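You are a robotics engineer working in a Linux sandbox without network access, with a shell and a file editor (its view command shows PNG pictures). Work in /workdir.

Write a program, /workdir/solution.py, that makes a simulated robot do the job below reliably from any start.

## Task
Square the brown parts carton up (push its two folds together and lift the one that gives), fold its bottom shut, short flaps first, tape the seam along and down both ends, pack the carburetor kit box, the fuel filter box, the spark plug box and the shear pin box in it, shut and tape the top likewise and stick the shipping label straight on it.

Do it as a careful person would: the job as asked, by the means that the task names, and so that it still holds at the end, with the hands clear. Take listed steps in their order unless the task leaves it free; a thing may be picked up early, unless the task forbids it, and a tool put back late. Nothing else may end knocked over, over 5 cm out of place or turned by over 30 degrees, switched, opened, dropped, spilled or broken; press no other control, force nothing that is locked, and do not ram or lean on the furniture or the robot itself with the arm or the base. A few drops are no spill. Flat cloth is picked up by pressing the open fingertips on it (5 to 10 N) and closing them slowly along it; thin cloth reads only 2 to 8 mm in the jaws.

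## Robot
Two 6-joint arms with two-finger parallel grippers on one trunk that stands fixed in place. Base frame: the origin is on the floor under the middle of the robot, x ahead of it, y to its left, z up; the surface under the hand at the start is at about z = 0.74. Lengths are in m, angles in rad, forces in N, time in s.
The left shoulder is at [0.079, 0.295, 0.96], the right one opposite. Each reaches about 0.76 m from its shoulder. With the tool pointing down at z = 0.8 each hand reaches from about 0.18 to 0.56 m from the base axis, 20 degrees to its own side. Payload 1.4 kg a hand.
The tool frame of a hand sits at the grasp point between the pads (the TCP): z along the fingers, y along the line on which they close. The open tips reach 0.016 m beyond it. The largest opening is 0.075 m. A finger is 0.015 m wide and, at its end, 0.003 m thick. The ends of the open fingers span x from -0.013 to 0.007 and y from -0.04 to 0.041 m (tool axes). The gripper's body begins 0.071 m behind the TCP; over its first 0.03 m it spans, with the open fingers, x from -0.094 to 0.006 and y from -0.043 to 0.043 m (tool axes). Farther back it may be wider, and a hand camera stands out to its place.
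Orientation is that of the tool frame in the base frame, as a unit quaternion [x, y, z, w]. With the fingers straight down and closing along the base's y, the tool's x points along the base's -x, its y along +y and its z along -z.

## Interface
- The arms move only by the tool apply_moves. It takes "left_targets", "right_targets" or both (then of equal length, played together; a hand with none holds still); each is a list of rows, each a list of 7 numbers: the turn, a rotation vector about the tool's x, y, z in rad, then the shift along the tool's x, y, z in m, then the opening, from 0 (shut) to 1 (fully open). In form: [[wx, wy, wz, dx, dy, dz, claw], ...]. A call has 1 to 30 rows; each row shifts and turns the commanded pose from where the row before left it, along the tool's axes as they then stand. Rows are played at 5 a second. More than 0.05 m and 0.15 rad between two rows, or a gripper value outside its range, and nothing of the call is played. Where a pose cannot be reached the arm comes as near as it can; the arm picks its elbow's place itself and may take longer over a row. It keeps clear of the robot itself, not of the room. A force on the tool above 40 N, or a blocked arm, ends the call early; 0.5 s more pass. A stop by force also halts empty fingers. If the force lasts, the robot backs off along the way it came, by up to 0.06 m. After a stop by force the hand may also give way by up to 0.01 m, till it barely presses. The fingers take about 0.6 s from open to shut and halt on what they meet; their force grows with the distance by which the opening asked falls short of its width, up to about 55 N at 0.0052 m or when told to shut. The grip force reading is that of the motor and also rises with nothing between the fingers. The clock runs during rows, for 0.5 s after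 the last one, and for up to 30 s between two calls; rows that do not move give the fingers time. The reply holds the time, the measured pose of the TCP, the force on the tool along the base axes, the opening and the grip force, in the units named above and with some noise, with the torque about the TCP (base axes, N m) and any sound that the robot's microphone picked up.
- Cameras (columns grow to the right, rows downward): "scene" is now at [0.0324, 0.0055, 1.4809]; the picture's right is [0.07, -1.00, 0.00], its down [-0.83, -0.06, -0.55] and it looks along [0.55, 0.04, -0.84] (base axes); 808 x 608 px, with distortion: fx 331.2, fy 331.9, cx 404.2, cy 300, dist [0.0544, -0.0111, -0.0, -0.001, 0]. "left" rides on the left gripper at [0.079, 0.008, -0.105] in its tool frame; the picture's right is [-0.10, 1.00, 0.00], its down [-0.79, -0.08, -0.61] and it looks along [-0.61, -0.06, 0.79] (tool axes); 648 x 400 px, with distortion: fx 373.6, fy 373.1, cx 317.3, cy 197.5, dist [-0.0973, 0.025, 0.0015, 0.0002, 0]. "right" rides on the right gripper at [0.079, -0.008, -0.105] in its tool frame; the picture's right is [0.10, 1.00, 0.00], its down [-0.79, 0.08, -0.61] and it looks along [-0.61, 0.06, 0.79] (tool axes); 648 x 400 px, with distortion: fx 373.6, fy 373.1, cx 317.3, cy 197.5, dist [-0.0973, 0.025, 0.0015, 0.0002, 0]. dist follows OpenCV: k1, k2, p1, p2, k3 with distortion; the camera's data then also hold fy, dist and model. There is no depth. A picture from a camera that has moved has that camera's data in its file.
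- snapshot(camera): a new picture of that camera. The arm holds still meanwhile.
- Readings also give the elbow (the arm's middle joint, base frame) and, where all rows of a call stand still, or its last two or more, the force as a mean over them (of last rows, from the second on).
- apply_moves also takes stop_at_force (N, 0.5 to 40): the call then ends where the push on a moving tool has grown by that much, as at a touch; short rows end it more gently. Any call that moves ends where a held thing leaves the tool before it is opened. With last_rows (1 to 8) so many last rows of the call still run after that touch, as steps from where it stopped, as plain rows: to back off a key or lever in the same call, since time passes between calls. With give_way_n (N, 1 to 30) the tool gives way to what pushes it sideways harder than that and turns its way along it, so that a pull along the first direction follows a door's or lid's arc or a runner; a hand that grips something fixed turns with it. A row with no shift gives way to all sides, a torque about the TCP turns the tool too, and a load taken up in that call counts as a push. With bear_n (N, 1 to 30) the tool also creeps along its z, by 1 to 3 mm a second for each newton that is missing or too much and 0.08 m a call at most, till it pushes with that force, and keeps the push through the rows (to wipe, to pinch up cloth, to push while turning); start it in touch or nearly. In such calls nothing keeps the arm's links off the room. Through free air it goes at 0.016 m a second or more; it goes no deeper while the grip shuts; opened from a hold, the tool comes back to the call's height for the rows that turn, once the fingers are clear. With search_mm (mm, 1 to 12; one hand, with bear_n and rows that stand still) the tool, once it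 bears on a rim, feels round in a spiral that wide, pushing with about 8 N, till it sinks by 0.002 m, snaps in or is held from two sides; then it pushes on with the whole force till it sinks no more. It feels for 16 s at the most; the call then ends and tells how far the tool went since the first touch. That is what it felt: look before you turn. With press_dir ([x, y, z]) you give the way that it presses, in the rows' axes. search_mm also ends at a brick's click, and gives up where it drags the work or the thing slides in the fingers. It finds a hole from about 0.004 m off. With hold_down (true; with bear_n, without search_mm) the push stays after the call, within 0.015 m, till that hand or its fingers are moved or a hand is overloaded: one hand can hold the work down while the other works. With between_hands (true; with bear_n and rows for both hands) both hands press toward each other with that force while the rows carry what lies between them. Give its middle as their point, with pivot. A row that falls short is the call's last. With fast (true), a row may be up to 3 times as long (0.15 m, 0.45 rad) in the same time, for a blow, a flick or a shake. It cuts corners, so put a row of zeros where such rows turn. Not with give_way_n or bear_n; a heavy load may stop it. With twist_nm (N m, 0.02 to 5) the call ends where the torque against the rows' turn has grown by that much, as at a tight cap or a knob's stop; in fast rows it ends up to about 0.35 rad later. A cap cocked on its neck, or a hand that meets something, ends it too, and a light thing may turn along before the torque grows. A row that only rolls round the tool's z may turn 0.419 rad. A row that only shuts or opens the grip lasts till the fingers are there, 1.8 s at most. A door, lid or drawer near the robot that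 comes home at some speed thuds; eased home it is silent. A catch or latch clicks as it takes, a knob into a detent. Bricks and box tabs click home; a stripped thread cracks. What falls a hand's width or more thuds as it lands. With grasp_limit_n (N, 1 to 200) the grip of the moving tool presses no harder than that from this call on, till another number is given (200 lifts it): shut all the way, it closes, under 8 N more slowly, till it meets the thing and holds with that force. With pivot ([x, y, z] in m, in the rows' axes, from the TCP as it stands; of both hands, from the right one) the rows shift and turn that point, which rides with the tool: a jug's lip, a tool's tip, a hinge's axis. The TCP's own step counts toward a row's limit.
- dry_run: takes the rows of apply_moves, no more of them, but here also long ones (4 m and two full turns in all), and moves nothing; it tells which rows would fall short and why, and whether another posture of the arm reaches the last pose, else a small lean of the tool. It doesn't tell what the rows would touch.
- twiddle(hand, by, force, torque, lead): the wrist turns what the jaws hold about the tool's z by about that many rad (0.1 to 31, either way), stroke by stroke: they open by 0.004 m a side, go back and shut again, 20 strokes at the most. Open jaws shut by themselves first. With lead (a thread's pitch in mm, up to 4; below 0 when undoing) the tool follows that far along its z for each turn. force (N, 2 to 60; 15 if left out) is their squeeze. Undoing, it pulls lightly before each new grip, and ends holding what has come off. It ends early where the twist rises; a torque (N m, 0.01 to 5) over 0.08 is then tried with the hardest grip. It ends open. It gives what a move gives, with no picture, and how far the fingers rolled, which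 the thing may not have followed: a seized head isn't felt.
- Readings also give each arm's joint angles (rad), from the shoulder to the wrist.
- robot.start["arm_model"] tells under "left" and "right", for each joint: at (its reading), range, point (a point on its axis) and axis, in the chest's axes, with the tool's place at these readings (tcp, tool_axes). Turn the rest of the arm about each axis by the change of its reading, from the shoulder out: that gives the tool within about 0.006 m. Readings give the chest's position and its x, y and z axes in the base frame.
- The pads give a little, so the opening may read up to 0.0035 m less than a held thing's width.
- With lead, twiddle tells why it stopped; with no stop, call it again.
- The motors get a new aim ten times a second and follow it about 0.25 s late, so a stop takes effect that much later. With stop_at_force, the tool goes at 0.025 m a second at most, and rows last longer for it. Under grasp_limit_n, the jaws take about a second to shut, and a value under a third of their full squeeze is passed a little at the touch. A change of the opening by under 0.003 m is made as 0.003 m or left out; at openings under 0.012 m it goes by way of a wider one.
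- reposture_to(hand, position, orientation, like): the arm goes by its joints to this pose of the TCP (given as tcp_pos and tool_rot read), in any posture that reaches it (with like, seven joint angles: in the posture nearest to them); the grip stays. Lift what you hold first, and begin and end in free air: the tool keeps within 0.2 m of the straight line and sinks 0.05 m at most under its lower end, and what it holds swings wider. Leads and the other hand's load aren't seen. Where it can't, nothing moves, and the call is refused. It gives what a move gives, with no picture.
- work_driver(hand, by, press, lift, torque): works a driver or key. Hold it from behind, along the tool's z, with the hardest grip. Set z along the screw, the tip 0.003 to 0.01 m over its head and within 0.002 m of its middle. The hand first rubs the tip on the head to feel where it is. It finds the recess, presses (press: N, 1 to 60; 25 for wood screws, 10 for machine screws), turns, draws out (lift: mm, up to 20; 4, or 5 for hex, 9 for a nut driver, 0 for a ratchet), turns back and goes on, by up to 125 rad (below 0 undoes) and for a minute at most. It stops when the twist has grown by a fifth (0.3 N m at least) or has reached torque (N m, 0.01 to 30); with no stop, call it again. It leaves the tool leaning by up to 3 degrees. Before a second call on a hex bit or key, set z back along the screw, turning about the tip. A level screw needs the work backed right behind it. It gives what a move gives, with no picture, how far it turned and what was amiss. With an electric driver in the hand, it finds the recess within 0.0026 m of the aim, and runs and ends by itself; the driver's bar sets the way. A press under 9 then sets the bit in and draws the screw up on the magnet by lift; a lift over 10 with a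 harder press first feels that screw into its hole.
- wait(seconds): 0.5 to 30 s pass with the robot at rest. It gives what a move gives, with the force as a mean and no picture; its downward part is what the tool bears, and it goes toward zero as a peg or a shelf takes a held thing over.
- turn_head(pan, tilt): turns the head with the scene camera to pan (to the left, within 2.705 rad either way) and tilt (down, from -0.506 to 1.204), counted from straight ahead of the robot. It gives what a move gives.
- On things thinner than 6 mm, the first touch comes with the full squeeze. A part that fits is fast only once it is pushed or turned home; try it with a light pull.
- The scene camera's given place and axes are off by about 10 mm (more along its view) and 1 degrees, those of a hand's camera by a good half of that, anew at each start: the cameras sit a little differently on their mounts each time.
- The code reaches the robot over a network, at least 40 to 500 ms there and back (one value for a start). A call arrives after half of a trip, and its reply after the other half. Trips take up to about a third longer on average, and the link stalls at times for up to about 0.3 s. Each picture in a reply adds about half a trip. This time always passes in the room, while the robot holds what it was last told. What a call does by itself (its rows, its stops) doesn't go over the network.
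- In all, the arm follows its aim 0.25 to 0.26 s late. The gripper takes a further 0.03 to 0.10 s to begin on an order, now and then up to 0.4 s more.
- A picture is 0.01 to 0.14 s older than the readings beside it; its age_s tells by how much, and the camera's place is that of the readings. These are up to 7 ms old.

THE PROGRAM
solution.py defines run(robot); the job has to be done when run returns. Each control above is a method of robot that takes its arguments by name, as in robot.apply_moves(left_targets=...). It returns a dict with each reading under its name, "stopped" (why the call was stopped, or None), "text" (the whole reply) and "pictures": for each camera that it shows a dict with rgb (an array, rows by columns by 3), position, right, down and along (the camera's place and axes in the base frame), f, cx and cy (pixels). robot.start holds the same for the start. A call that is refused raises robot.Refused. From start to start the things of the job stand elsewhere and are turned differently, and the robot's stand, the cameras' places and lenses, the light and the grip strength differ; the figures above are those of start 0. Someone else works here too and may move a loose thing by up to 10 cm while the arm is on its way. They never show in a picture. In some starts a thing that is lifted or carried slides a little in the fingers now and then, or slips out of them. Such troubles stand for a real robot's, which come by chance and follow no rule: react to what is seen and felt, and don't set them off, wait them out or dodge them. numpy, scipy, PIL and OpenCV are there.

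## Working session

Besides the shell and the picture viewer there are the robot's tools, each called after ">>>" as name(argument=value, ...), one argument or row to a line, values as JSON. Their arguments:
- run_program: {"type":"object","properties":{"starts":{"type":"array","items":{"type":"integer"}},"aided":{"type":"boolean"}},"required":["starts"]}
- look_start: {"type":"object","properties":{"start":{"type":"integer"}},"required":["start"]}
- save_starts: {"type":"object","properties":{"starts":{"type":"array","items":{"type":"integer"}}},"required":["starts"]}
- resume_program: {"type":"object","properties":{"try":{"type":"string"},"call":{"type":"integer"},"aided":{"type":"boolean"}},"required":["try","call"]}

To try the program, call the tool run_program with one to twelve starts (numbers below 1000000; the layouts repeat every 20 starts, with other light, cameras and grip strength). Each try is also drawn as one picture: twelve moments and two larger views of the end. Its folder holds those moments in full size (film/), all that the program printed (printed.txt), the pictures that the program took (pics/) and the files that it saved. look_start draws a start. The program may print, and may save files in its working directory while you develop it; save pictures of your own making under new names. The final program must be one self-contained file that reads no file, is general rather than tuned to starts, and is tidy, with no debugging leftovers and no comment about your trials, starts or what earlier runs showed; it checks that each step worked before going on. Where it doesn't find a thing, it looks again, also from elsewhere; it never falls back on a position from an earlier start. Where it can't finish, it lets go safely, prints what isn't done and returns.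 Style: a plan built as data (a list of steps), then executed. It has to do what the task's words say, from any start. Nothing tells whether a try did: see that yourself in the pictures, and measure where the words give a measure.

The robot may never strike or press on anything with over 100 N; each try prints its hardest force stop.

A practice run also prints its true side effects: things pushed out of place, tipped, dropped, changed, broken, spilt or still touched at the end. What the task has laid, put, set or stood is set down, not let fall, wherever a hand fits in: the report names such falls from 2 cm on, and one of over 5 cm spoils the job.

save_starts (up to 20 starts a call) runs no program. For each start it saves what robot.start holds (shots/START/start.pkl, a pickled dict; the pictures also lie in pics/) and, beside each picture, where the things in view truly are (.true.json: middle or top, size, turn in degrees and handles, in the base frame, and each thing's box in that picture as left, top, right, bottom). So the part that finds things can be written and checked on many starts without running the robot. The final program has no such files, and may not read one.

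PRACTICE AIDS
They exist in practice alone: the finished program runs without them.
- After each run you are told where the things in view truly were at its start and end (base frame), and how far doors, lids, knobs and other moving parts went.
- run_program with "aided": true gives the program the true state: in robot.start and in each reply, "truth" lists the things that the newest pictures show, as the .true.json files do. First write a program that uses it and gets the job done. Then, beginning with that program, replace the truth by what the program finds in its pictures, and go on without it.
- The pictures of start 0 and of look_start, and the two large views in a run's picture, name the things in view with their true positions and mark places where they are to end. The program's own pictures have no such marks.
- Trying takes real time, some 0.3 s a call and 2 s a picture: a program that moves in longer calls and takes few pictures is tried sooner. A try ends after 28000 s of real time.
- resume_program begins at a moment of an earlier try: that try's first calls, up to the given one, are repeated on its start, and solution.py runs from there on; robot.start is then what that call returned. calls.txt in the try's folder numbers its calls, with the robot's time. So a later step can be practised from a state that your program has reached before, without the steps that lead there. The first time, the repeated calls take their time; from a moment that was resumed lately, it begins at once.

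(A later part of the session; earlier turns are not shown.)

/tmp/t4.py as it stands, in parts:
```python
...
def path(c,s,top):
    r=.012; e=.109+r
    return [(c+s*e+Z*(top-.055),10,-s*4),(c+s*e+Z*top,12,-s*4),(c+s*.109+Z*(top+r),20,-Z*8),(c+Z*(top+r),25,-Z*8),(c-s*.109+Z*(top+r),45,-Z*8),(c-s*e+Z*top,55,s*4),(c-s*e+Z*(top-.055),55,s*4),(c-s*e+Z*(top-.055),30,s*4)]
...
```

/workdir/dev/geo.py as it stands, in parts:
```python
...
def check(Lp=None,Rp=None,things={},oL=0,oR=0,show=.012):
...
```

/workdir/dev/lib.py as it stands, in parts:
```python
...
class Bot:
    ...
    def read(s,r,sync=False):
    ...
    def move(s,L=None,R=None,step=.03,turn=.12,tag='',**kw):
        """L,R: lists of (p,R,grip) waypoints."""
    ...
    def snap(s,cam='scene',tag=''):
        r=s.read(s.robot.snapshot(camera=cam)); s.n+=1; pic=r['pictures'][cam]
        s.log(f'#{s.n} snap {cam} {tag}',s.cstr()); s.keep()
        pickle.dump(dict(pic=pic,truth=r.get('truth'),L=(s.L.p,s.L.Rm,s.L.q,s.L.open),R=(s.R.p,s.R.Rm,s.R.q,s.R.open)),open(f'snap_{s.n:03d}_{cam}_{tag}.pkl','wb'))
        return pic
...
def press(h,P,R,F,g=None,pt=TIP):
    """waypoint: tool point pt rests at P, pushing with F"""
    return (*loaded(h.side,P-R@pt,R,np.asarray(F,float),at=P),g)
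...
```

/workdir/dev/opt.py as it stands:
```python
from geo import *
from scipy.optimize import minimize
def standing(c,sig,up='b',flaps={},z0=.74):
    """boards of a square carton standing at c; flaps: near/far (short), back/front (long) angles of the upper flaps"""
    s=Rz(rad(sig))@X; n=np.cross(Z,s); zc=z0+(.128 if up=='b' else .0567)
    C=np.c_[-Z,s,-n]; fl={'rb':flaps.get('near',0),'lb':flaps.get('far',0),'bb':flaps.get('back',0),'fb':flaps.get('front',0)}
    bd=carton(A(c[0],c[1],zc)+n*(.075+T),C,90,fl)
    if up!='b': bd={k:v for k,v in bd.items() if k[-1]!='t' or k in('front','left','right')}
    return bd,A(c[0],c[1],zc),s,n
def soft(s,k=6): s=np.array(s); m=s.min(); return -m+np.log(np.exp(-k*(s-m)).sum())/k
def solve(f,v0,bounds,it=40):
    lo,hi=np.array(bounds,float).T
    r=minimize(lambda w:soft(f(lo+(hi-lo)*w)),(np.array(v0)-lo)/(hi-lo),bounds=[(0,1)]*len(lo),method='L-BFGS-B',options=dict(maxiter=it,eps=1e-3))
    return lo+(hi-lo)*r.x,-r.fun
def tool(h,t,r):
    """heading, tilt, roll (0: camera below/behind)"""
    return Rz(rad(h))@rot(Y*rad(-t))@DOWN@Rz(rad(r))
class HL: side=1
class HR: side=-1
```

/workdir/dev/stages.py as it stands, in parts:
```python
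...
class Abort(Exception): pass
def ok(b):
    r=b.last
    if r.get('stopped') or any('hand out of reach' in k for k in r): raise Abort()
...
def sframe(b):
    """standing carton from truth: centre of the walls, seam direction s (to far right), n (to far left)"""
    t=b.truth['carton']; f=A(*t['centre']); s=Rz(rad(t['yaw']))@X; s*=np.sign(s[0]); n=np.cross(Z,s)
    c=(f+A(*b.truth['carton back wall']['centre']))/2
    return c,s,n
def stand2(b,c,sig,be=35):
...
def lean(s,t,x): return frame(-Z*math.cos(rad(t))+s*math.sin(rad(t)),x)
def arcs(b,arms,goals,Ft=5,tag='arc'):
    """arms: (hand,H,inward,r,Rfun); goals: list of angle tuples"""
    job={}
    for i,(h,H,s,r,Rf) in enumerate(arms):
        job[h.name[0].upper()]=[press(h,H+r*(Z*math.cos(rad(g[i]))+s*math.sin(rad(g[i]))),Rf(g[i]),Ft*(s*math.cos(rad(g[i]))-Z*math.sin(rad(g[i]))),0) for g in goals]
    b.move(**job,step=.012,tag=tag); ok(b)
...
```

```bash
cd /workdir; cat >> dev/stages.py <<'E'
def sframe2(b,sig=-50):
    c,s,n=sframe(b); s0=Rz(rad(sig))@X
    if s@s0<0: s=-s
    return c,s,np.cross(Z,s),deg(math.atan2(s[1],s[0]))
def tl(a,xs,*ps): return tool(*[np.interp(a,xs,[p[i] for p in ps]) for i in range(3)])
def short_flaps(b,deep=128):
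    L,R=b.L,b.R; c,s,n,sg=sframe2(b)
    HL=c-s*.107+Z*.049; HR=c+s*.107+Z*.049
    fL=lambda a:tl(a,[0,90,150],(sg,35,0),(sg,27,0),(sg,18,0))
    fR=lambda a:tl(a,[0,90,160],(77,41,0),(100,37,22),(75,27,-8))
    arms=[(L,HL,s,.05,fL),(R,HR,-s,.05,fR)]
    b.move(L=[at(HL-s*.05+Z*.11,fL(0),0),at(HL-s*.03+Z*.05,fL(0),0)],R=[at(HR+s*.05+Z*.11,aim(60,40,-X),0),at(HR+s*.035+Z*.05,fR(0),0)]); ok(b)
    arcs(b,arms,[(0,0)],2); arcs(b,arms,[(a,a) for a in (10,20,30,45)]); arcs(b,arms,[(a,a) for a in (60,75,90)],6)
    for g in (100,110,120,130,140):
        arcs(b,arms,[(g,g)],6)
        if min(b.truth[f'carton {k} bottom flap']['now'] for k in ('left','right'))>deep: break
    b.snap('scene')
    b.move(L=[at(HL+s*.045+Z*.01,fL(90)),at(HL+s*.03+Z*.05,fL(60)),at(HL+s*.01+Z*.11,fL(0))],R=[at(HR-s*.045+Z*.01,fR(90)),at(HR-s*.04+Z*.05,fR(60)),at(HR-s*.02+Z*.11,fR(0))],step=.02); ok(b); b.snap('scene')
E
cat > /tmp/t.py <<'E'
import sys; sys.path.insert(0,'/workdir/dev')
from stages import *
sg=-50
for fr in (0,35):
  bd,c,s,n=standing((.40,-.02),sg,flaps=dict(near=100,far=100,back=-16,front=fr))
  for t in (20,28,35):
    RR=tool(sg+90,t,0); Rp=at(c+Z*(.049-.02)-n*.028,RR)
    HL=c+n*.079+Z*.053
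    for ds in (-.03,-.06):
      RL=tl(fr,[0,90],(-94,56,-7),(-94,44,-42)); Lp=at(HL+s*ds+.055*(Z*math.cos(rad(fr))-n*math.sin(rad(fr))),RL)
      print(fr,t,ds,check(Lp,Rp,bd,0,.075))
E
python3 /tmp/t.py
```

```text
0 20 -0.03 L m0.57 pl292 tb110 fb(f):-3 | R m0.76 pl170 tb110 rb(f):-4 bb:5 lb(f):-4 | LR39
0 20 -0.06 L m0.55 pl275 tb110 fb(f):-3 | R m0.76 pl170 tb110 rb(f):-4 bb:5 lb(f):-4 | LR36
0 28 -0.03 L m0.57 pl292 tb110 fb(f):-3 | R m0.98 pl149 tb110 rb(f):-3 bb:-3 lb(f):-3 | LR50
0 28 -0.06 L m0.55 pl275 tb110 fb(f):-3 | R m0.98 pl149 tb110 rb(f):-3 bb:-3 lb(f):-3 | LR49
0 35 -0.03 L m0.57 pl292 tb110 fb(f):-3 | R m1.06 pl132 tb110 rb(f):-5 bb:-3 lb(f):-5 | LR62
0 35 -0.06 L m0.55 pl275 tb110 fb(f):-3 | R m1.06 pl132 tb110 rb(f):-5 bb:-3 lb(f):-5 | LR61
35 20 -0.03 L m0.64 pl256 tb110 fb(f):-3 | R m0.76 pl170 tb110 fb(f):-8 rb(f):-4 bb:5 lb(f):-4 | LR10
35 20 -0.06 L m0.63 pl239 tb110 fb(f):-3 | R m0.76 pl170 tb110 fb(f):-8 rb(f):-4 bb:5 lb(f):-4 | LR8
35 28 -0.03 L m0.64 pl256 tb110 fb(f):-3 | R m0.98 pl149 tb110 rb(f):-3 bb:-3 lb(f):-3 | LR23
35 28 -0.06 L m0.63 pl239 tb110 fb(f):-3 | R m0.98 pl149 tb110 rb(f):-3 bb:-3 lb(f):-3 | LR20
35 35 -0.03 L m0.64 pl256 tb110 fb(f):-3 | R m1.06 pl132 tb110 rb(f):-5 bb:-3 lb(f):-5 | LR34
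35 35 -0.06 L m0.63 pl239 tb110 fb(f):-3 | R m1.06 pl132 tb110 rb(f):-5 bb:-3 lb(f):-5 | LR32
```

```bash
cd /workdir; cat >> dev/stages.py <<'E'
def long2(b):
    L,R=b.L,b.R; c,s,n,sg=sframe2(b)
    HL=c+n*.079+Z*.053-s*.02; HR=c-n*.079+Z*.053-s*.0
    fL=lambda a:tl(a,[0,90],(-94,56,-7),(-94,44,-42)); fR=lambda a:tl(a,[0,90],(43,43,-3),(78,40,-50))
    RR=tool(sg+90,33,0); P=c+Z*.049-n*.035
    b.move(L=[at(HL+n*.04+Z*.125,fL(0),0),at(HL+n*.03+Z*.045,fL(0),0)],R=[at(P+Z*.09+n*.02,RR,1),at(P+Z*.045+n*.01,RR,1)]); ok(b); b.snap('right')
    b.via(R,[at(P-Z*.015,RR,1),press(R,P-Z*.018,RR,(0,0,-8),1)],step=.012,tag='hold'); ok(b); b.snap('right')
    aL=(L,HL,-n,.047,fL); aR=(R,HR,n,.052,fR)
    arcs(b,[aL],[(0,)],2); arcs(b,[aL],[(10,),(20,),(30,)],6); b.snap('scene')
    arcs(b,[aL],[(40,)],6)
    b.via(R,[at(P+Z*.03-n*.01,RR,1),at(P+Z*.10-n*.04,RR,1),at(HR-n*.06+Z*.11,fR(0),0),at(HR-n*.055+Z*.045,fR(0),0)],step=.02); ok(b); b.snap('scene')
    aL=(L,HL,-n,.052,fL)
    for gs in ([(40,-10),(40,0),(40,15),(45,30)],[(50,45),(60,60)],[(75,75),(90,90)]): arcs(b,[aL,aR],gs,7)
    b.snap('scene')
E
cat > solution.py <<'E'
import sys; sys.path.insert(0,'/workdir/dev')
from stages import *
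def run(robot):
    b=Bot(robot); L,R=b.L,b.R
    try:
        b.go(b.L,A(.30,.28,1.08),aim(-50,45,-X),0); stand2(b,(.40,-.02),-50)
        short_flaps(b); long2(b)
    except Abort: b.snap('scene')
E
```

```text
(no output)
```

>>> resume_program(
  try="034_start8",
  call=38,
  aided=true,
)

```text
start 8: the program ran to its end; ended at 103 s after 33 calls; force stops 0; side effects: parcel is still touched; parcel back bottom is still touched; parcel front bottom is still touched; picture: runs/039_start8/film.png
truly, at the start (base frame, m): brown parts carton middle [0.43, 0.015, 0.742], turned -90.0 degrees; carburetor kit box middle [0.516, 0.378, 0.757], turned -5.0 degrees; brown parts carton inside top [0.383, 0.015, 0.818], turned -90.0 degrees; fuel filter box middle [0.53, 0.284, 0.761], turned -42.0 degrees; spark plug box middle [0.313, 0.286, 0.753], turned 172.0 degrees; shear pin box middle [0.327, 0.404, 0.755], turned -26.0 degrees; shipping label middle [0.6, -0.305, 0.815], turned -90.0 degrees; brown parts carton back bottom flap middle [0.339, -0.135, 0.751], turned to 0.0 degrees (shut 90.0, open 0.0); brown parts carton front bottom flap middle [0.339, 0.015, 0.742], turned to 0.0 degrees (shut 90.0, open 0.0); brown parts carton left bottom flap middle [0.343, 0.045, 0.748], turned to 0.0 degrees (shut 90.0, open 0.0); brown parts carton back wall middle [0.43, -0.135, 0.751], turned to 178.0 degrees (shut 90.0, open 0.0); brown parts carton left wall middle [0.43, 0.045, 0.748], turned to 2.0 degrees (shut 90.0, open 0.0); brown parts carton left top flap middle [0.517, 0.045, 0.748], turned to 0.0 degrees (shut 90.0, open 0.0); brown parts carton back top flap middle [0.521, -0.135, 0.751], turned to 0.0 degrees (shut 90.0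, open 0.0); brown parts carton front top flap middle [0.521, 0.015, 0.742], turned to 0.0 degrees (shut 90.0, open 0.0)
truly, at the end (base frame, m): brown parts carton middle [0.51, -0.094, 0.869], turned 146.0 degrees; brown parts carton inside top [0.467, -0.157, 0.916], turned 146.0 degrees; fuel filter box middle [0.53, 0.284, 0.761], turned -42.0 degrees; spark plug box middle [0.313, 0.286, 0.753], turned 172.0 degrees; shipping label middle [0.6, -0.305, 0.815], turned -90.0 degrees; brown parts carton back wall middle [0.361, -0.066, 0.869], turned to 157.7 degrees (shut 90.0, open 0.0); brown parts carton right wall middle [0.349, -0.019, 0.869], turned to 22.3 degrees (shut 90.0, open 0.0); brown parts carton back bottom flap middle [0.357, -0.073, 0.959], turned to -13.4 degrees (shut 90.0, open 0.0); brown parts carton right bottom flap middle [0.349, -0.024, 0.956], turned to 7.6 degrees (shut 90.0, open 0.0); brown parts carton left wall middle [0.522, -0.141, 0.869], turned to 22.3 degrees (shut 90.0, open 0.0); brown parts carton front bottom flap middle [0.51, -0.094, 0.96], turned to 1.6 degrees (shut 90.0, open 0.0); brown parts carton left bottom flap middle [0.522, -0.142, 0.957], turned to -1.4 degrees (shut 90.0, open 0.0); brown parts carton right top flap middle [0.349, -0.02, 0.782], turned to 0.8 degrees (shut 90.0, open 0.0); brown parts carton back top flap middle [0.361, -0.066, 0.778], turned to -0.0 degrees (shut 90.0, open 0.0); brown parts carton front top flap middle [0.51, -0.094, 0.778], turned to 0.8 degrees (shut 90.0, open 0.0); brown parts carton left top flap middle [0.522, -0.142, 0.782], turned to -1.0 degrees (shut 90.0, open 0.0)
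truly, parts that move: brown parts carton back bottom flap turns from 90 (shut) to 0 (open) degrees: 0 at the start, -38.7 to 0 on the way, -13.4 at the end; brown parts carton front bottom flap turns from 90 (shut) to 0 (open) degrees: 0 at the start, -5.5 to 2.3 on the way, 1.6 at the end; brown parts carton left bottom flap turns from 90 (shut) to 0 (open) degrees: 0 at the start, -1.4 to 7.1 on the way, -1.4 at the end; brown parts carton back wall turns from 90 (shut) to 0 (open) degrees: 178 at the start, 45 to 178 on the way, 157.7 at the end; brown parts carton left wall turns from 90 (shut) to 0 (open) degrees: 2 at the start, 2 to 135 on the way, 22.3 at the end; brown parts carton left top flap turns from 90 (shut) to 0 (open) degrees: 0 at the start, -1.1 to 0 on the way, -1 at the end; brown parts carton back top flap turns from 90 (shut) to 0 (open) degrees: 0 at the start, -1.7 to 0.2 on the way, -0 at the end; brown parts carton front top flap turns from 90 (shut) to 0 (open) degrees: 0 at the start, 0 to 2 on the way, 0.8 at the end
```

```bash
cd /workdir; dev/see 32 3 0.6
```

```text
#2  R 319,-102,997 e-4,-5,-7 F0,0,-2 o3   | C[450,13,882]y133t86 bbf-36 lw88 rw88
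#3  R 324,-97,973 e1,1,9 F1,0,6 o3   | C[461,22,869]y133t90 bbf-34 btf-1.7 lw87 rw87
#4  R 346,-82,979 e3,2,8 F-4,-3,-1 o3   | C[462,19,871]y133t90 bbf-3.7 lw87 rw87
#5 snap scene  C[462,19,871]y133t90 bbf-3.7 lw87 rw87
#6  R 337,-141,1040 e1,1,0 F4,2,4 o60   | C[463,22,869]y135t90 bbf-16 lw87 rw87
#7 snap scene  C[463,22,869]y135t90 bbf-16 lw87 rw87
#8  L 305,70,986 e2,-4,5 F2,-2,2 o0 R 506,-142,976 e2,-3,-5 F8,0,2 o0   | C[463,22,869]y135t90 bbf-16 lw87 rw87
#9 arc L 328,48,985 e-5,3,-4 F-4,5,-2 o0 R 479,-116,977 e10,-9,-3 F8,-1,2 o0   | C[468,16,869]y135t90 bbf-16 lbf5.1 lw84 rbf6.7 rw84
#10 arc L 360,18,976 e3,-1,11 F-6,6,-2 o0 R 440,-91,959 e5,-8,5 F-5,-3,-1 o0   | C[483,-5,869]y166t90 bbf-17 fbf-1.8 lbf2.8 lw33 rbf8.4 rw33
#11 arc L 358,17,936 e11,-13,25 F-6,4,4 o0 R 444,-90,920 e-1,-2,11 F-6,-2,0 o0   | C[494,-13,869]y167t90 bbf-18 fbf-4.5 lbf6.1 lw26 rbf20 rw26
#12 arc L 356,17,933 e14,-17,32 F-2,2,9 o0 R 452,-93,912 e5,-1,11 F8,-1,5 o0   | C[494,-12,869]y168t90 bbf-20 fbf-4.6 lbf6.2 lw24 rbf21 rw24
#13 arc L 355,17,932 e19,-23,40 F-4,5,10 o0 R 459,-96,907 e7,1,13 F6,-1,4 o0   | C[494,-12,869]y168t90 bbf-20 fbf-4.9 lbf6.4 lw24 rbf22 rw24
#14 arc L 355,18,931 e25,-28,46 F-4,3,13 o0 R 466,-100,905 e9,2,17 F7,0,6 o0   | C[494,-12,869]y168t90 bbf-21 fbf-5.2 lbf6.8 lw24 rbf23 rw24
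#15 arc L 355,20,931 e31,-33,51 F-2,2,15 o0 R 472,-103,904 e8,5,20 F3,-2,8 o0   | C[494,-12,869]y168t90 bbf-21 fbf-5.3 lbf6.8 lw24 rbf23 rw24
#16 arc L 354,21,930 e37,-38,54 F-3,2,16 o0 R 478,-106,905 e6,8,24 F-1,-1,7 o0   | C[495,-11,869]y168t90 bbf-22 fbf-5.5 ftf2.0 lbf7.1 lw24 rbf23 rw24
#17 snap scene  C[495,-11,869]y168t90 bbf-22 fbf-5.5 lbf7.1 lw24 rbf23 rw24
#18  L 333,42,1038 e2,-4,-3 F1,0,-4 o0 R 464,-99,1034 e-1,2,-6 F6,1,0 o0   | C[497,-33,869]y168t90 bbf-21 lw56 rbf9.6 rw56
#19 snap scene  C[497,-33,869]y168t90 bbf-21 lw56 rbf9.6 rw56
#20  L 452,34,977 e5,-2,1 F10,-2,3 o0 R 437,-119,973 e1,2,-3 F5,2,2 o75   | C[497,-33,869]y168t90 bbf-21 lw56 rbf9.6 rw56
#21 snap right  C[497,-33,869]y168t90 bbf-21 lw56 rbf9.6 rw56
#22 hold R 420,-140,895 e5,3,8 F4,0,2 o75   | C[470,-40,882]y175t96 bbf-22 lw62 rbf9.6 rw62
#23 snap right  C[470,-40,883]y175t96 bbf-22 lw62 rbf9.6 rw62
#24 arc L 440,-4,982 e3,-4,1 F1,1,0 o0   | C[470,-41,883]y175t96 bbf-22 lw62 rbf9.6 rw62
#25 arc L 427,-32,972 e4,-2,7 F-10,5,-2 o0   | C[471,-43,884]y175t97 bbf-22 lw61 rbf9.6 rw61
#26 snap scene  C[471,-43,884]y175t97 bbf-22 lw61 rbf9.6 rw61
#27 arc L 426,-34,961 e4,0,5 F-7,4,-2 o0   | C[473,-44,884]y175t97 bbf-22 lw60 rbf9.6 rw60
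#28  R 409,-226,982 e2,0,4 F1,-1,2 o0   | C[469,-47,869]y-177t90 bbf-24 lw55 rbf9.6 rw55
#29 snap scene  C[469,-47,869]y-177t90 bbf-24 lw55 rbf9.6 rw55
#30 arc L 422,-38,957 e2,1,5 F-6,4,-1 o0 R 423,-132,981 e4,-6,5 F-6,-2,-2 o0   | C[503,-41,869]y-170t88 bbf-6.6 fbf2.2 lw22 rbf7.6 rw22
#31 arc L 424,-42,945 e4,-3,11 F-8,5,-2 o0 R 419,-130,945 e4,-4,6 F0,-1,2 o0   | C[506,-63,869]y174t89 bbf-8.6 fbf2.3 lw17 rbf7.6 rw17
#32 arc L 430,-34,910 e7,-4,12 F1,1,2 o0 R 412,-138,908 e0,1,5 F-2,1,0 o0   | C[510,-94,869]y146t90 bbf-13 fbf1.6 lw22 rbf7.6 rw22
#33 snap scene  C[510,-94,869]y146t90 bbf-13 fbf1.6 lw22 rbf7.6 rw22
```

View /workdir/pics/a.png

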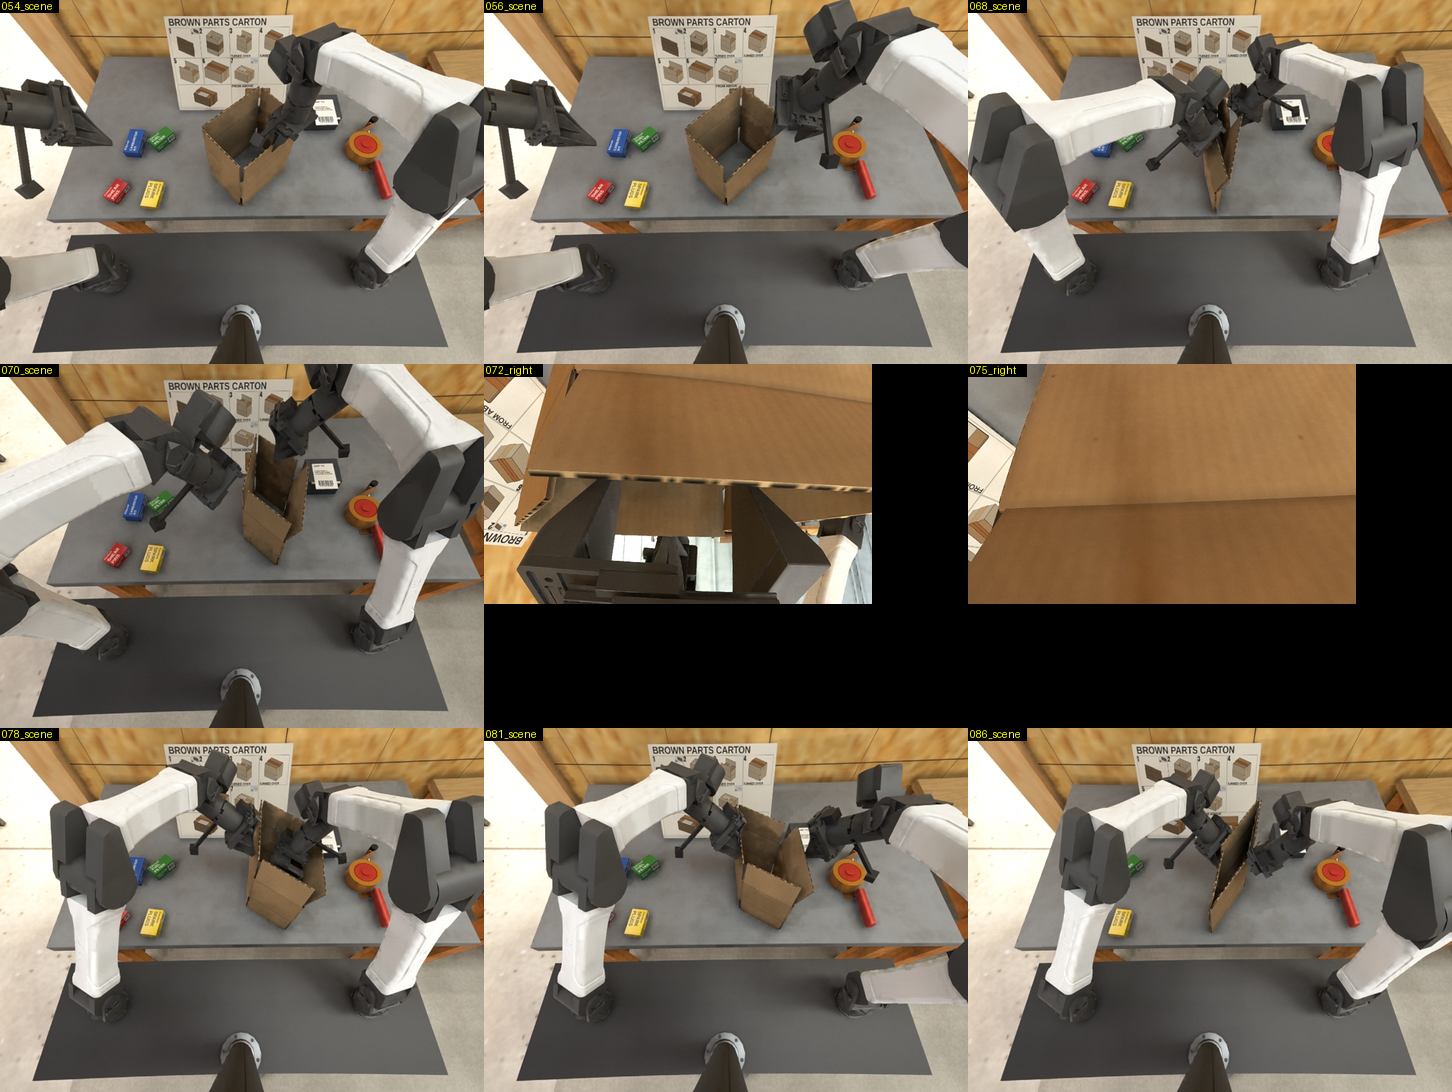

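```bash
cd /workdir; sed -n 40,50p runs/039_start8/calls.txt; python3 - <<'E'
s=open('dev/stages.py').read()
s=s.replace("def arcs(b,arms,goals,Ft=5,tag='arc'):","def arcs(b,arms,goals,Ft=5,tag='arc',g_=(0,0)):")
s=s.replace("-Z*math.sin(rad(g[i]))),0) for g in goals]","-Z*math.sin(rad(g[i]))),h.grip) for g in goals]")
s=s.replace("b.move(L=[at(HL-s*.05+Z*.11,fL(0),0),at(HL-s*.03+Z*.05,fL(0),0)],R=[at(HR+s*.05","b.move(L=[at(HL-s*.05+Z*.11,fL(0),1),at(HL-s*.03+Z*.05,fL(0),1)],R=[at(HR+s*.05")
s=s.replace("arcs(b,arms,[(0,0)],2); arcs(b,arms,[(a,a) for a in (10,20,30,45)]); arcs(b,arms,[(a,a) for a in (60,75,90)],6)","arcs(b,arms,[(0,0)],2); arcs(b,arms,[(a,a) for a in (10,20,30,45)]); sq(b); arcs(b,arms,[(a,a) for a in (60,75,90)],6); sq(b)")
s+='''def sq(b):
    if abs(b.truth['carton left wall']['now']-90)>12: raise Abort()
'''
open('dev/stages.py','w').write(s)
E
cat > solution.py <<'E'
import sys; sys.path.insert(0,'/workdir/dev')
from stages import *
def run(robot):
    b=Bot(robot); L,R=b.L,b.R
    try:
        short_flaps(b); long2(b)
    except Abort: b.snap('scene')
E
```

```text
40 58.8 s apply_moves
41 60.2 s apply_moves
42 62.6 s apply_moves
43 62.6 s snapshot
44 66.3 s apply_moves
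45 66.3 s snapshot
46 71.2 s apply_moves
47 72.6 s apply_moves
48 74.6 s apply_moves
49 76.4 s apply_moves
50 77.2 s apply_moves
```

>>> resume_program(
  try="039_start8",
  call=45,
  aided=true,
)

```text
start 8: the program ran to its end; ended at 103 s after 26 calls; force stops 0; side effects: parcel back bottom is still touched; parcel front bottom is still touched; picture: runs/040_start8/film.png
truly, at the start (base frame, m): brown parts carton middle [0.43, 0.015, 0.742], turned -90.0 degrees; carburetor kit box middle [0.516, 0.378, 0.757], turned -5.0 degrees; brown parts carton inside top [0.383, 0.015, 0.818], turned -90.0 degrees; fuel filter box middle [0.53, 0.284, 0.761], turned -42.0 degrees; spark plug box middle [0.313, 0.286, 0.753], turned 172.0 degrees; shear pin box middle [0.327, 0.404, 0.755], turned -26.0 degrees; shipping label middle [0.6, -0.305, 0.815], turned -90.0 degrees; brown parts carton back bottom flap middle [0.339, -0.135, 0.751], turned to 0.0 degrees (shut 90.0, open 0.0); brown parts carton front bottom flap middle [0.339, 0.015, 0.742], turned to 0.0 degrees (shut 90.0, open 0.0); brown parts carton left bottom flap middle [0.343, 0.045, 0.748], turned to 0.0 degrees (shut 90.0, open 0.0); brown parts carton back wall middle [0.43, -0.135, 0.751], turned to 178.0 degrees (shut 90.0, open 0.0); brown parts carton left wall middle [0.43, 0.045, 0.748], turned to 2.0 degrees (shut 90.0, open 0.0); brown parts carton left top flap middle [0.517, 0.045, 0.748], turned to 0.0 degrees (shut 90.0, open 0.0); brown parts carton back top flap middle [0.521, -0.135, 0.751], turned to 0.0 degrees (shut 90.0, open 0.0); brown parts carton front top flap middle [0.521, 0.015, 0.742], turned to 0.0 degrees (shut 90.0, open 0.0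)
truly, at the end (base frame, m): brown parts carton middle [0.498, 0.03, 0.865], turned 165.0 degrees; carburetor kit box middle [0.516, 0.378, 0.757], turned -5.0 degrees; brown parts carton inside top [0.479, -0.044, 0.913], turned 165.0 degrees; fuel filter box middle [0.53, 0.284, 0.761], turned -42.0 degrees; spark plug box middle [0.313, 0.286, 0.753], turned 172.0 degrees; shear pin box middle [0.327, 0.404, 0.755], turned -26.0 degrees; shipping label middle [0.6, -0.305, 0.815], turned -90.0 degrees; brown parts carton front bottom flap middle [0.498, 0.03, 0.956], turned to 2.5 degrees (shut 90.0, open 0.0); brown parts carton back bottom flap middle [0.461, -0.116, 0.959], turned to 2.9 degrees (shut 90.0, open 0.0); brown parts carton right bottom flap middle [0.386, -0.018, 0.953], turned to 14.9 degrees (shut 90.0, open 0.0); brown parts carton right wall middle [0.376, -0.018, 0.866], turned to 90.5 degrees (shut 90.0, open 0.0); brown parts carton back wall middle [0.46, -0.119, 0.868], turned to 89.5 degrees (shut 90.0, open 0.0); brown parts carton left bottom flap middle [0.559, -0.065, 0.945], turned to 39.2 degrees (shut 90.0, open 0.0); brown parts carton front top flap middle [0.494, 0.016, 0.776], turned to 19.1 degrees (shut 90.0, open 0.0); brown parts carton left wall middle [0.582, -0.072, 0.866], turned to 90.5 degrees (shut 90.0, open 0.0); brown parts carton right top flap middle [0.373, -0.018, 0.779], turned to -4.0 degrees (shut 90.0, open 0.0)
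truly, parts that move: brown parts carton back bottom flap turns from 90 (shut) to 0 (open) degrees: 0 at the start, -38.7 to 2.9 on the way, 2.9 at the end; brown parts carton front bottom flap turns from 90 (shut) to 0 (open) degrees: 0 at the start, -7.7 to 2.5 on the way, 2.5 at the end; brown parts carton left bottom flap turns from 90 (shut) to 0 (open) degrees: 0 at the start, 0 to 70.9 on the way, 39.2 at the end; brown parts carton back wall turns from 90 (shut) to 0 (open) degrees: 178 at the start, 45 to 178 on the way, 89.5 at the end; brown parts carton left wall turns from 90 (shut) to 0 (open) degrees: 2 at the start, 2 to 135 on the way, 90.5 at the end; brown parts carton left top flap turns from 90 (shut) to 0 (open) degrees: 0 at the start, -1.1 to 0 on the way, -1.1 at the end; brown parts carton back top flap turns from 90 (shut) to 0 (open) degrees: 0 at the start, -4.1 to 3.1 on the way, -0.3 at the end; brown parts carton front top flap turns from 90 (shut) to 0 (open) degrees: 0 at the start, 0 to 19.1 on the way, 19.1 at the end
```

```bash
cd /workdir; dev/see 32 3 0.6
```

```text
resumed /workdir/runs/039_start8/state.pkl 66.3 66.3 0.001
#1  L 304,71,986 e1,-4,5 F0,1,2 o74 R 506,-143,976 e2,-3,-4 F5,0,1 o0   | C[463,22,869]y135t90 bbf-16 lw87 rw87
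#2 arc L 327,48,986 e-6,3,-3 F-6,5,-4 o74 R 480,-116,977 e11,-9,-3 F4,-1,0 o0   | C[463,20,869]y137t90 bbf-16 lbf5.0 lw87 rbf6.3 rw87
#3 arc L 334,42,958 e-23,22,-6 F-8,7,2 o74 R 463,-100,968 e28,-16,14 F-3,-6,1 o0   | C[464,15,869]y138t90 bbf-16 lbf36 lw86 rbf19 rw86
#4 arc L 331,42,937 e-16,13,26 F-9,8,12 o74 R 458,-90,950 e14,-2,41 F-5,-6,9 o0   | C[466,14,869]y138t90 bbf-16 fbf-5.2 lbf65 lw85 rbf29 rw85
#5 arc L 331,42,936 e-11,8,35 F-8,9,14 o74 R 457,-90,947 e10,3,46 F5,-4,16 o0   | C[466,14,869]y138t90 bbf-16 fbf-6.8 lbf69 lw85 rbf30 rw85
#6 arc L 331,42,936 e-5,2,43 F-6,8,19 o74 R 457,-89,947 e6,8,54 F-2,-4,16 o0   | C[467,15,869]y138t90 bbf-16 fbf-6.9 lbf69 lw85 rbf31 rw85
#7 arc L 331,43,935 e1,-3,49 F-4,7,20 o74 R 458,-89,947 e1,13,59 F-1,-3,19 o0   | C[468,16,869]y138t90 bbf-16 btf-1.8 fbf-7.2 lbf70 lw85 rbf31 rw85
#8 arc L 333,45,934 e9,-7,54 F-4,8,22 o74 R 460,-88,946 e-4,21,62 F-6,-3,19 o0   | C[470,18,869]y138t90 bbf-16 btf-4.1 fbf-7.6 lbf71 lw85 rbf31 rw85
#9 arc L 335,48,934 e18,-11,58 F0,7,25 o74 R 464,-86,946 e-9,28,65 F-6,-2,19 o0   | C[473,21,868]y138t90 bbf-16 fbf-7.7 ftf8.8 lbf71 lw85 rbf32 rw85
#10 snap scene  C[473,21,868]y138t90 bbf-16 fbf-7.7 lbf71 lw85 rbf32 rw85
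#11  L 333,43,1038 e2,-3,-3 F-2,3,-5 o74 R 464,-100,1032 e-2,1,-8 F-1,0,-3 o0   | C[472,13,869]y138t90 bbf-16 lbf39 lw86 rbf15 rw86
#12 snap scene  C[472,13,869]y138t90 bbf-16 lbf39 lw86 rbf15 rw86
#13  L 481,64,973 e5,-3,-3 F9,0,1 o0 R 396,-66,975 e1,0,-2 F6,3,1 o75   | C[472,13,869]y138t90 bbf-16 lbf39 lw86 rbf15 rw86
#14 snap right  C[472,13,869]y138t90 bbf-16 lbf39 lw86 rbf15 rw86
#15 hold R 368,-89,892 e6,3,9 F1,1,2 o75   | C[471,-9,881]y142t95 bbf-20 lbf39 lw86 rbf15 rw86
#16 snap right  C[471,-9,881]y142t95 bbf-20 lbf39 lw86 rbf15 rw86
#17 arc L 450,34,978 e3,-3,-2 F7,0,2 o0   | C[470,-10,882]y142t95 bbf-20 lbf39 lw86 rbf15 rw86
#18 arc L 427,19,970 e13,4,7 F-1,2,2 o0   | C[467,-15,884]y141t96 bbf-17 btf2.0 lbf39 lw86 rbf15 rw86
#19 snap scene  C[467,-15,884]y141t96 bbf-17 btf2.0 lbf39 lw86 rbf15 rw86
#20 arc L 426,19,963 e14,5,8 F-4,5,0 o0   | C[466,-16,883]y141t96 bbf-17 btf3.1 lbf39 lw86 rbf15 rw86
#21  R 330,-133,1016 e11,15,37 F-4,-2,10 o0   | C[449,-16,869]y149t90 ftf1.7 lbf39 lw86 rbf15 rw86
#22 snap scene  C[449,-16,869]y149t90 ftf1.7 lbf39 lw86 rbf15 rw86
#23 arc L 443,42,954 e38,31,3 F2,12,2 o0 R 394,-105,1013 e6,-30,29 F-12,-12,11 o0   | C[476,23,865]y161t88 bbf2.9 fbf2.5 ftf19 lbf39 lw90 rbf15 rw90
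#24 arc L 446,43,953 e41,32,18 F3,13,6 o0 R 405,-106,1010 e21,-27,67 F-16,-16,24 o0   | C[483,25,865]y163t89 bbf2.9 fbf2.5 ftf19 lbf39 lw90 rbf15 rtf-2.2 rw90
#25 arc L 456,46,949 e40,27,46 F-3,16,12 o0 R 422,-106,1003 e49,-16,102 F-17,-18,30 o0   | C[498,30,865]y165t89 bbf2.9 fbf2.5 ftf19 lbf39 lw90 rbf15 rtf-4.0 rw90
#26 snap scene  C[498,30,865]y165t89 bbf2.9 fbf2.5 ftf19 lbf39 lw90 rbf15 rtf-4.0 rw90
```

View /workdir/pics/a.png

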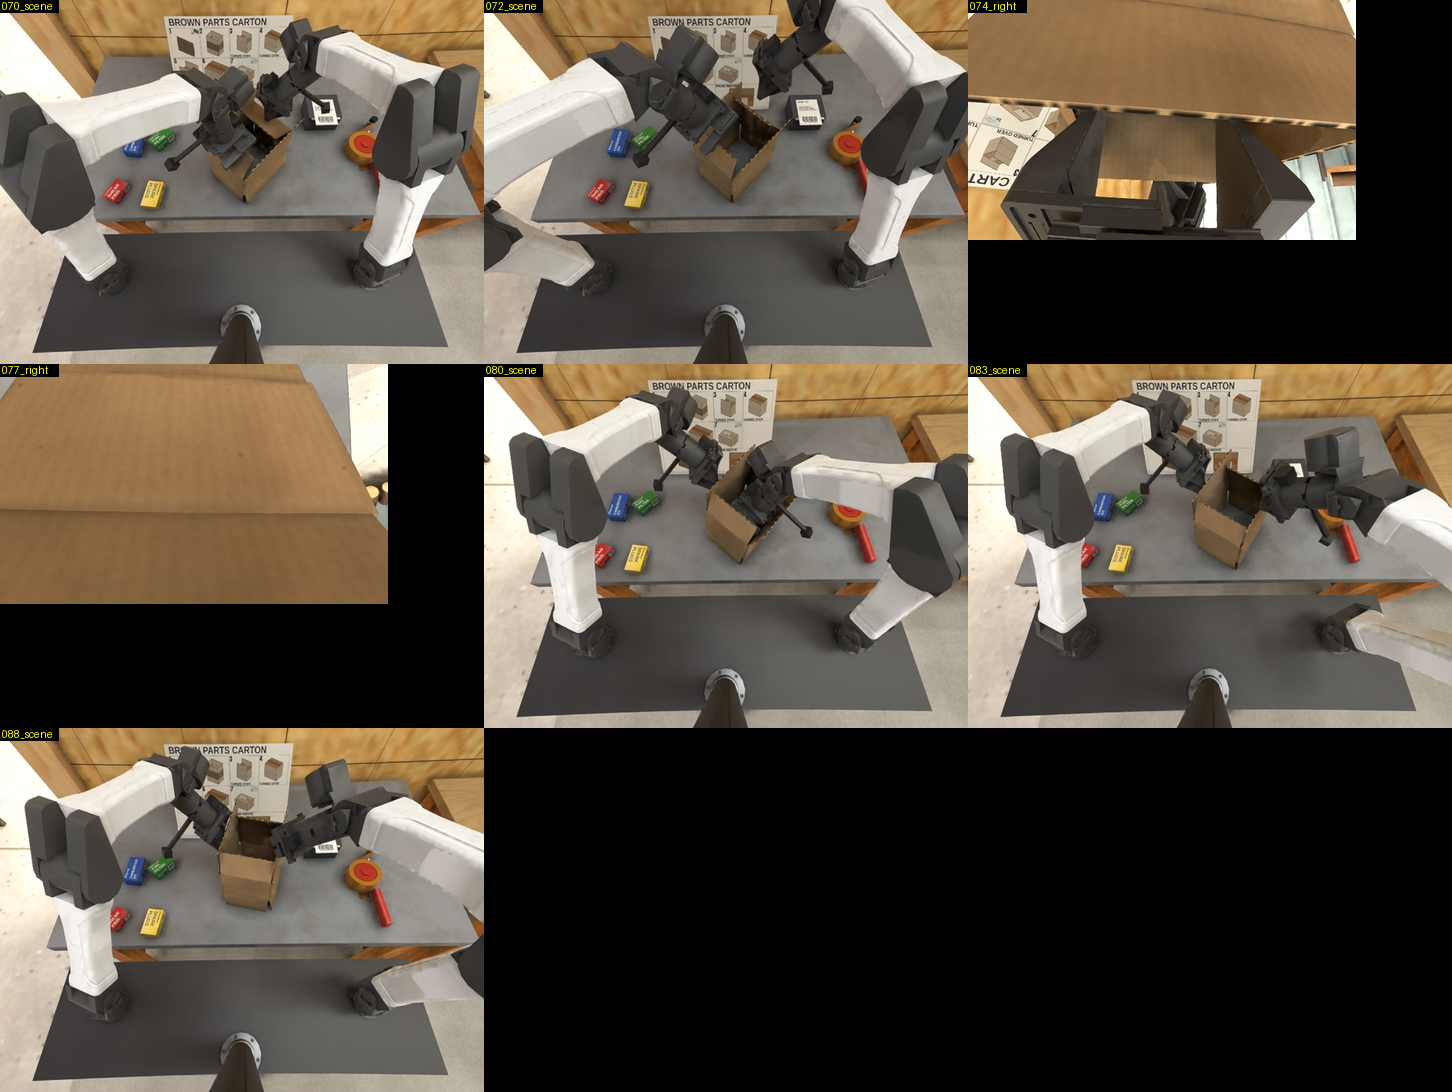

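```bash
cd /workdir; cat >> dev/stages.py <<'E'
def fold(b,arms,goal,Ft=5,lead=14,n=20,wig=None,cap=10,tag='fold'):
    """closed-loop arcs. arms: (hand,H,inward,r,Rfun). wig: sideways direction for the first arm"""
    F=[Ft]*len(arms); Fr=[0.]*len(arms); last=None; goal=np.broadcast_to(goal,len(arms))
    for it in range(n):
        D=[tip(h)-H for h,H,s,r,Rf in arms]
        ph=np.array([deg(math.atan2(d@a[2],d[2])) for d,a in zip(D,arms)]); rr=[math.hypot(d@a[2],d[2]) for d,a in zip(D,arms)]
        b.log('    felt',ph.round(),(np.array(rr)*1e3).round(),F,np.round(Fr,1))
        if (ph>goal-3).all(): return True
        job={}; tg=np.minimum(np.minimum(ph+lead,(ph-goal).min()+goal+2*lead),goal+2); stall=False
        for i,(h,H,s,r,Rf) in enumerate(arms):
            if last is not None and ph[i]-last[i]<.3*(ltg[i]-last[i]) and ltg[i]-last[i]>8: F[i]=min(cap,F[i]+1); stall=True
            Fr[i]=float(np.clip(Fr[i]+100*(r-rr[i]),-2.5,2.5))
        for i,(h,H,s,r,Rf) in enumerate(arms):
            er=lambda a:Z*math.cos(rad(a))+s*math.sin(rad(a)); m=(ph[i]+tg[i])/2
            side=[0] if wig is None or not stall or ph.max()<50 else [1,-.7,0]
            job[h.name[0].upper()]=[press(h,H+r*er(tg[i]),Rf(tg[i]),F[i]*er(m+90)+Fr[i]*er(m)+(0 if wig is None else wig*k*(1-2*i)),h.grip) for k in side]
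        last,ltg=ph,tg
        b.move(**job,step=.012,tag=tag); ok(b)
    return False
def short_flaps(b,deep=130):
    L,R=b.L,b.R; c,s,n,sg=sframe2(b)
    HL=c-s*.109+Z*.049; HR=c+s*.109+Z*.049
    fL=lambda a:tl(a,[0,30,70],(sg+2,20,0),(sg+2,22,0),(sg+2,33,0))
    fR=lambda a:tl(a,[0,90,160],(77,41,0),(100,37,22),(75,27,-8))
    arms=[(L,HL,s,.055,fL),(R,HR,-s,.055,fR)]
    b.move(L=[at(HL-s*.06+Z*.11,tool(sg,40,0),1),at(HL-s*.04+Z*.055,fL(0),1)],R=[at(HR+s*.05+Z*.11,aim(60,40,-X),0),at(HR+s*.035+Z*.055,fR(0),0)]); ok(b)
    arcs(b,arms,[(-5,-5)],2); fold(b,arms,45,4); sq(b); fold(b,arms,deep,5,wig=n*3,n=14)
    b.snap('scene')
    b.move(L=[at(HL+s*.045+Z*.01,fL(90)),at(HL+s*.03+Z*.05,fL(90)),at(HL+s*.01+Z*.11,fL(90))],R=[at(HR-s*.045+Z*.01,fR(90)),at(HR-s*.04+Z*.05,fR(60)),at(HR-s*.02+Z*.11,fR(0))],step=.02); ok(b); b.snap('scene')
    if min(b.truth[f'carton {k} bottom flap']['now'] for k in ('left','right'))<55: raise Abort()
E
cat > /tmp/t.py <<'E'
import sys; sys.path.insert(0,'/workdir/dev')
from stages import *
sg=-47
for a in (0,30,60,90,130):
    bd,c,s,n=standing((.41,-.035),sg,flaps=dict(near=a,far=a,back=-16))
    HL_=c-s*.109+Z*.049; HR_=c+s*.109+Z*.049
    fL=lambda a:tl(a,[0,30,70],(sg+2,20,0),(sg+2,22,0),(sg+2,33,0))
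    fR=lambda a:tl(a,[0,90,160],(77,41,0),(100,37,22),(75,27,-8))
    er=lambda s,a:Z*math.cos(rad(a))+s*math.sin(rad(a))
    print(a,check(at(HL_+.055*er(s,a),fL(a)),at(HR_+.055*er(-s,a),fR(a)),bd,.075,0))
    print('   ',check(press(HL,HL_+.055*er(s,a+8),fL(a),7*er(s,a+90)),press(HR,HR_+.055*er(-s,a+8),fR(a),7*er(-s,a+90)),{},.075,0))
E
python3 /tmp/t.py
```

```text
0 L m0.51 pl188 tb110 rb(f):-5 | R m0.54 pl316 tb110 lb(f):-5 | LR119
    L m0.69 pl221 tb110 | R m0.48 pl289 tb110 | LR45
30 L m0.57 pl198 tb110 rb(f):-4 | R m0.46 pl306 tb110 lb(f):-2 | LR77
    L m0.71 pl209 tb110 | R m0.42 pl274 tb110 | LR21
60 L m0.85 pl180 tb110 rb(f):-3 | R m0.42 pl295 tb110 lb(f):-3 | LR51
    L m0.90 pl167 tb110 | R m0.40 pl269 tb110 | LR33
90 L m1.02 pl154 tb110 rb(f):-2 | R m0.37 pl289 tb110 lb(f):-3 | LR41
    L m0.98 pl131 tb110 | R m0.39 pl279 tb110 | LR62
130 L m1.09 pl122 tb110 rb(f):-6 | R m0.68 pl275 tb110 lb(f):-5 | LR51
    L m1.01 pl94 tb110 | R m0.70 pl277 tb110 | LR118
```

```bash
cd /workdir; sed -i 's/fL=lambda a:tl(a,\[0,30,70\],(sg+2,20,0),(sg+2,22,0),(sg+2,33,0))/fL=lambda a:tl(a,[0,25,60],(sg+2,20,0),(sg+2,25,0),(sg+2,35,0))/' dev/stages.py
```

```text
(no output)
```

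>>> resume_program(
  try="039_start8",
  call=45,
  aided=true,
)

```text
start 8: the program ran to its end; ended at 126 s after 44 calls; force stops 0; side effects: parcel is still touched; parcel back bottom is still touched; picture: runs/041_start8/film.png
truly, at the start (base frame, m): brown parts carton middle [0.43, 0.015, 0.742], turned -90.0 degrees; carburetor kit box middle [0.516, 0.378, 0.757], turned -5.0 degrees; brown parts carton inside top [0.383, 0.015, 0.818], turned -90.0 degrees; fuel filter box middle [0.53, 0.284, 0.761], turned -42.0 degrees; spark plug box middle [0.313, 0.286, 0.753], turned 172.0 degrees; shear pin box middle [0.327, 0.404, 0.755], turned -26.0 degrees; shipping label middle [0.6, -0.305, 0.815], turned -90.0 degrees; brown parts carton back bottom flap middle [0.339, -0.135, 0.751], turned to 0.0 degrees (shut 90.0, open 0.0); brown parts carton front bottom flap middle [0.339, 0.015, 0.742], turned to 0.0 degrees (shut 90.0, open 0.0); brown parts carton left bottom flap middle [0.343, 0.045, 0.748], turned to 0.0 degrees (shut 90.0, open 0.0); brown parts carton back wall middle [0.43, -0.135, 0.751], turned to 178.0 degrees (shut 90.0, open 0.0); brown parts carton left wall middle [0.43, 0.045, 0.748], turned to 2.0 degrees (shut 90.0, open 0.0); brown parts carton left top flap middle [0.517, 0.045, 0.748], turned to 0.0 degrees (shut 90.0, open 0.0); brown parts carton back top flap middle [0.521, -0.135, 0.751], turned to 0.0 degrees (shut 90.0, open 0.0); brown parts carton front top flap middle [0.521, 0.015, 0.742], turned to 0.0 degrees (shut 90.0, open 0.0)
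truly, at the end (base frame, m): brown parts carton middle [0.42, 0.021, 0.869], turned 144.0 degrees; carburetor kit box middle [0.516, 0.378, 0.757], turned -5.0 degrees; brown parts carton inside top [0.375, -0.041, 0.916], turned 144.0 degrees; fuel filter box middle [0.53, 0.284, 0.761], turned -42.0 degrees; spark plug box middle [0.313, 0.286, 0.753], turned 172.0 degrees; shear pin box middle [0.327, 0.404, 0.755], turned -26.0 degrees; brown parts carton back bottom flap middle [0.348, -0.07, 0.922], turned to 90.3 degrees (shut 90.0, open 0.0); brown parts carton front bottom flap middle [0.42, 0.02, 0.96], turned to 1.5 degrees (shut 90.0, open 0.0); brown parts carton left bottom flap middle [0.429, -0.08, 0.918], turned to 90.0 degrees (shut 90.0, open 0.0); brown parts carton right bottom flap middle [0.317, 0.0, 0.918], turned to 90.1 degrees (shut 90.0, open 0.0); brown parts carton back wall middle [0.326, -0.101, 0.869], turned to 91.7 degrees (shut 90.0, open 0.0); brown parts carton left wall middle [0.459, -0.103, 0.869], turned to 88.3 degrees (shut 90.0, open 0.0); brown parts carton right wall middle [0.287, 0.023, 0.869], turned to 88.3 degrees (shut 90.0, open 0.0); brown parts carton front top flap middle [0.418, 0.018, 0.778], turned to 4.2 degrees (shut 90.0, open 0.0); brown parts carton back top flap middle [0.325, -0.102, 0.778], turned to -2.2 degrees (shut 90.0, open 0.0); brown parts carton right top flap middle [0.287, 0.023, 0.781], turned to 0.8 degrees (shut 90.0, open 0.0)
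truly, parts that move: brown parts carton back bottom flap turns from 90 (shut) to 0 (open) degrees: 0 at the start, -18.9 to 90.3 on the way, 90.3 at the end; brown parts carton front bottom flap turns from 90 (shut) to 0 (open) degrees: 0 at the start, 0 to 2.8 on the way, 1.5 at the end; brown parts carton left bottom flap turns from 90 (shut) to 0 (open) degrees: 0 at the start, 0 to 142.3 on the way, 90 at the end; brown parts carton back wall turns from 90 (shut) to 0 (open) degrees: 178 at the start, 89.5 to 178 on the way, 91.7 at the end; brown parts carton left wall turns from 90 (shut) to 0 (open) degrees: 2 at the start, 2 to 90.5 on the way, 88.3 at the end; brown parts carton left top flap turns from 90 (shut) to 0 (open) degrees: 0 at the start, -1.1 to 0 on the way, -1 at the end; brown parts carton back top flap turns from 90 (shut) to 0 (open) degrees: 0 at the start, -2.2 to 4.8 on the way, -2.2 at the end; brown parts carton front top flap turns from 90 (shut) to 0 (open) degrees: 0 at the start, 0 to 4.2 on the way, 4.2 at the end
```

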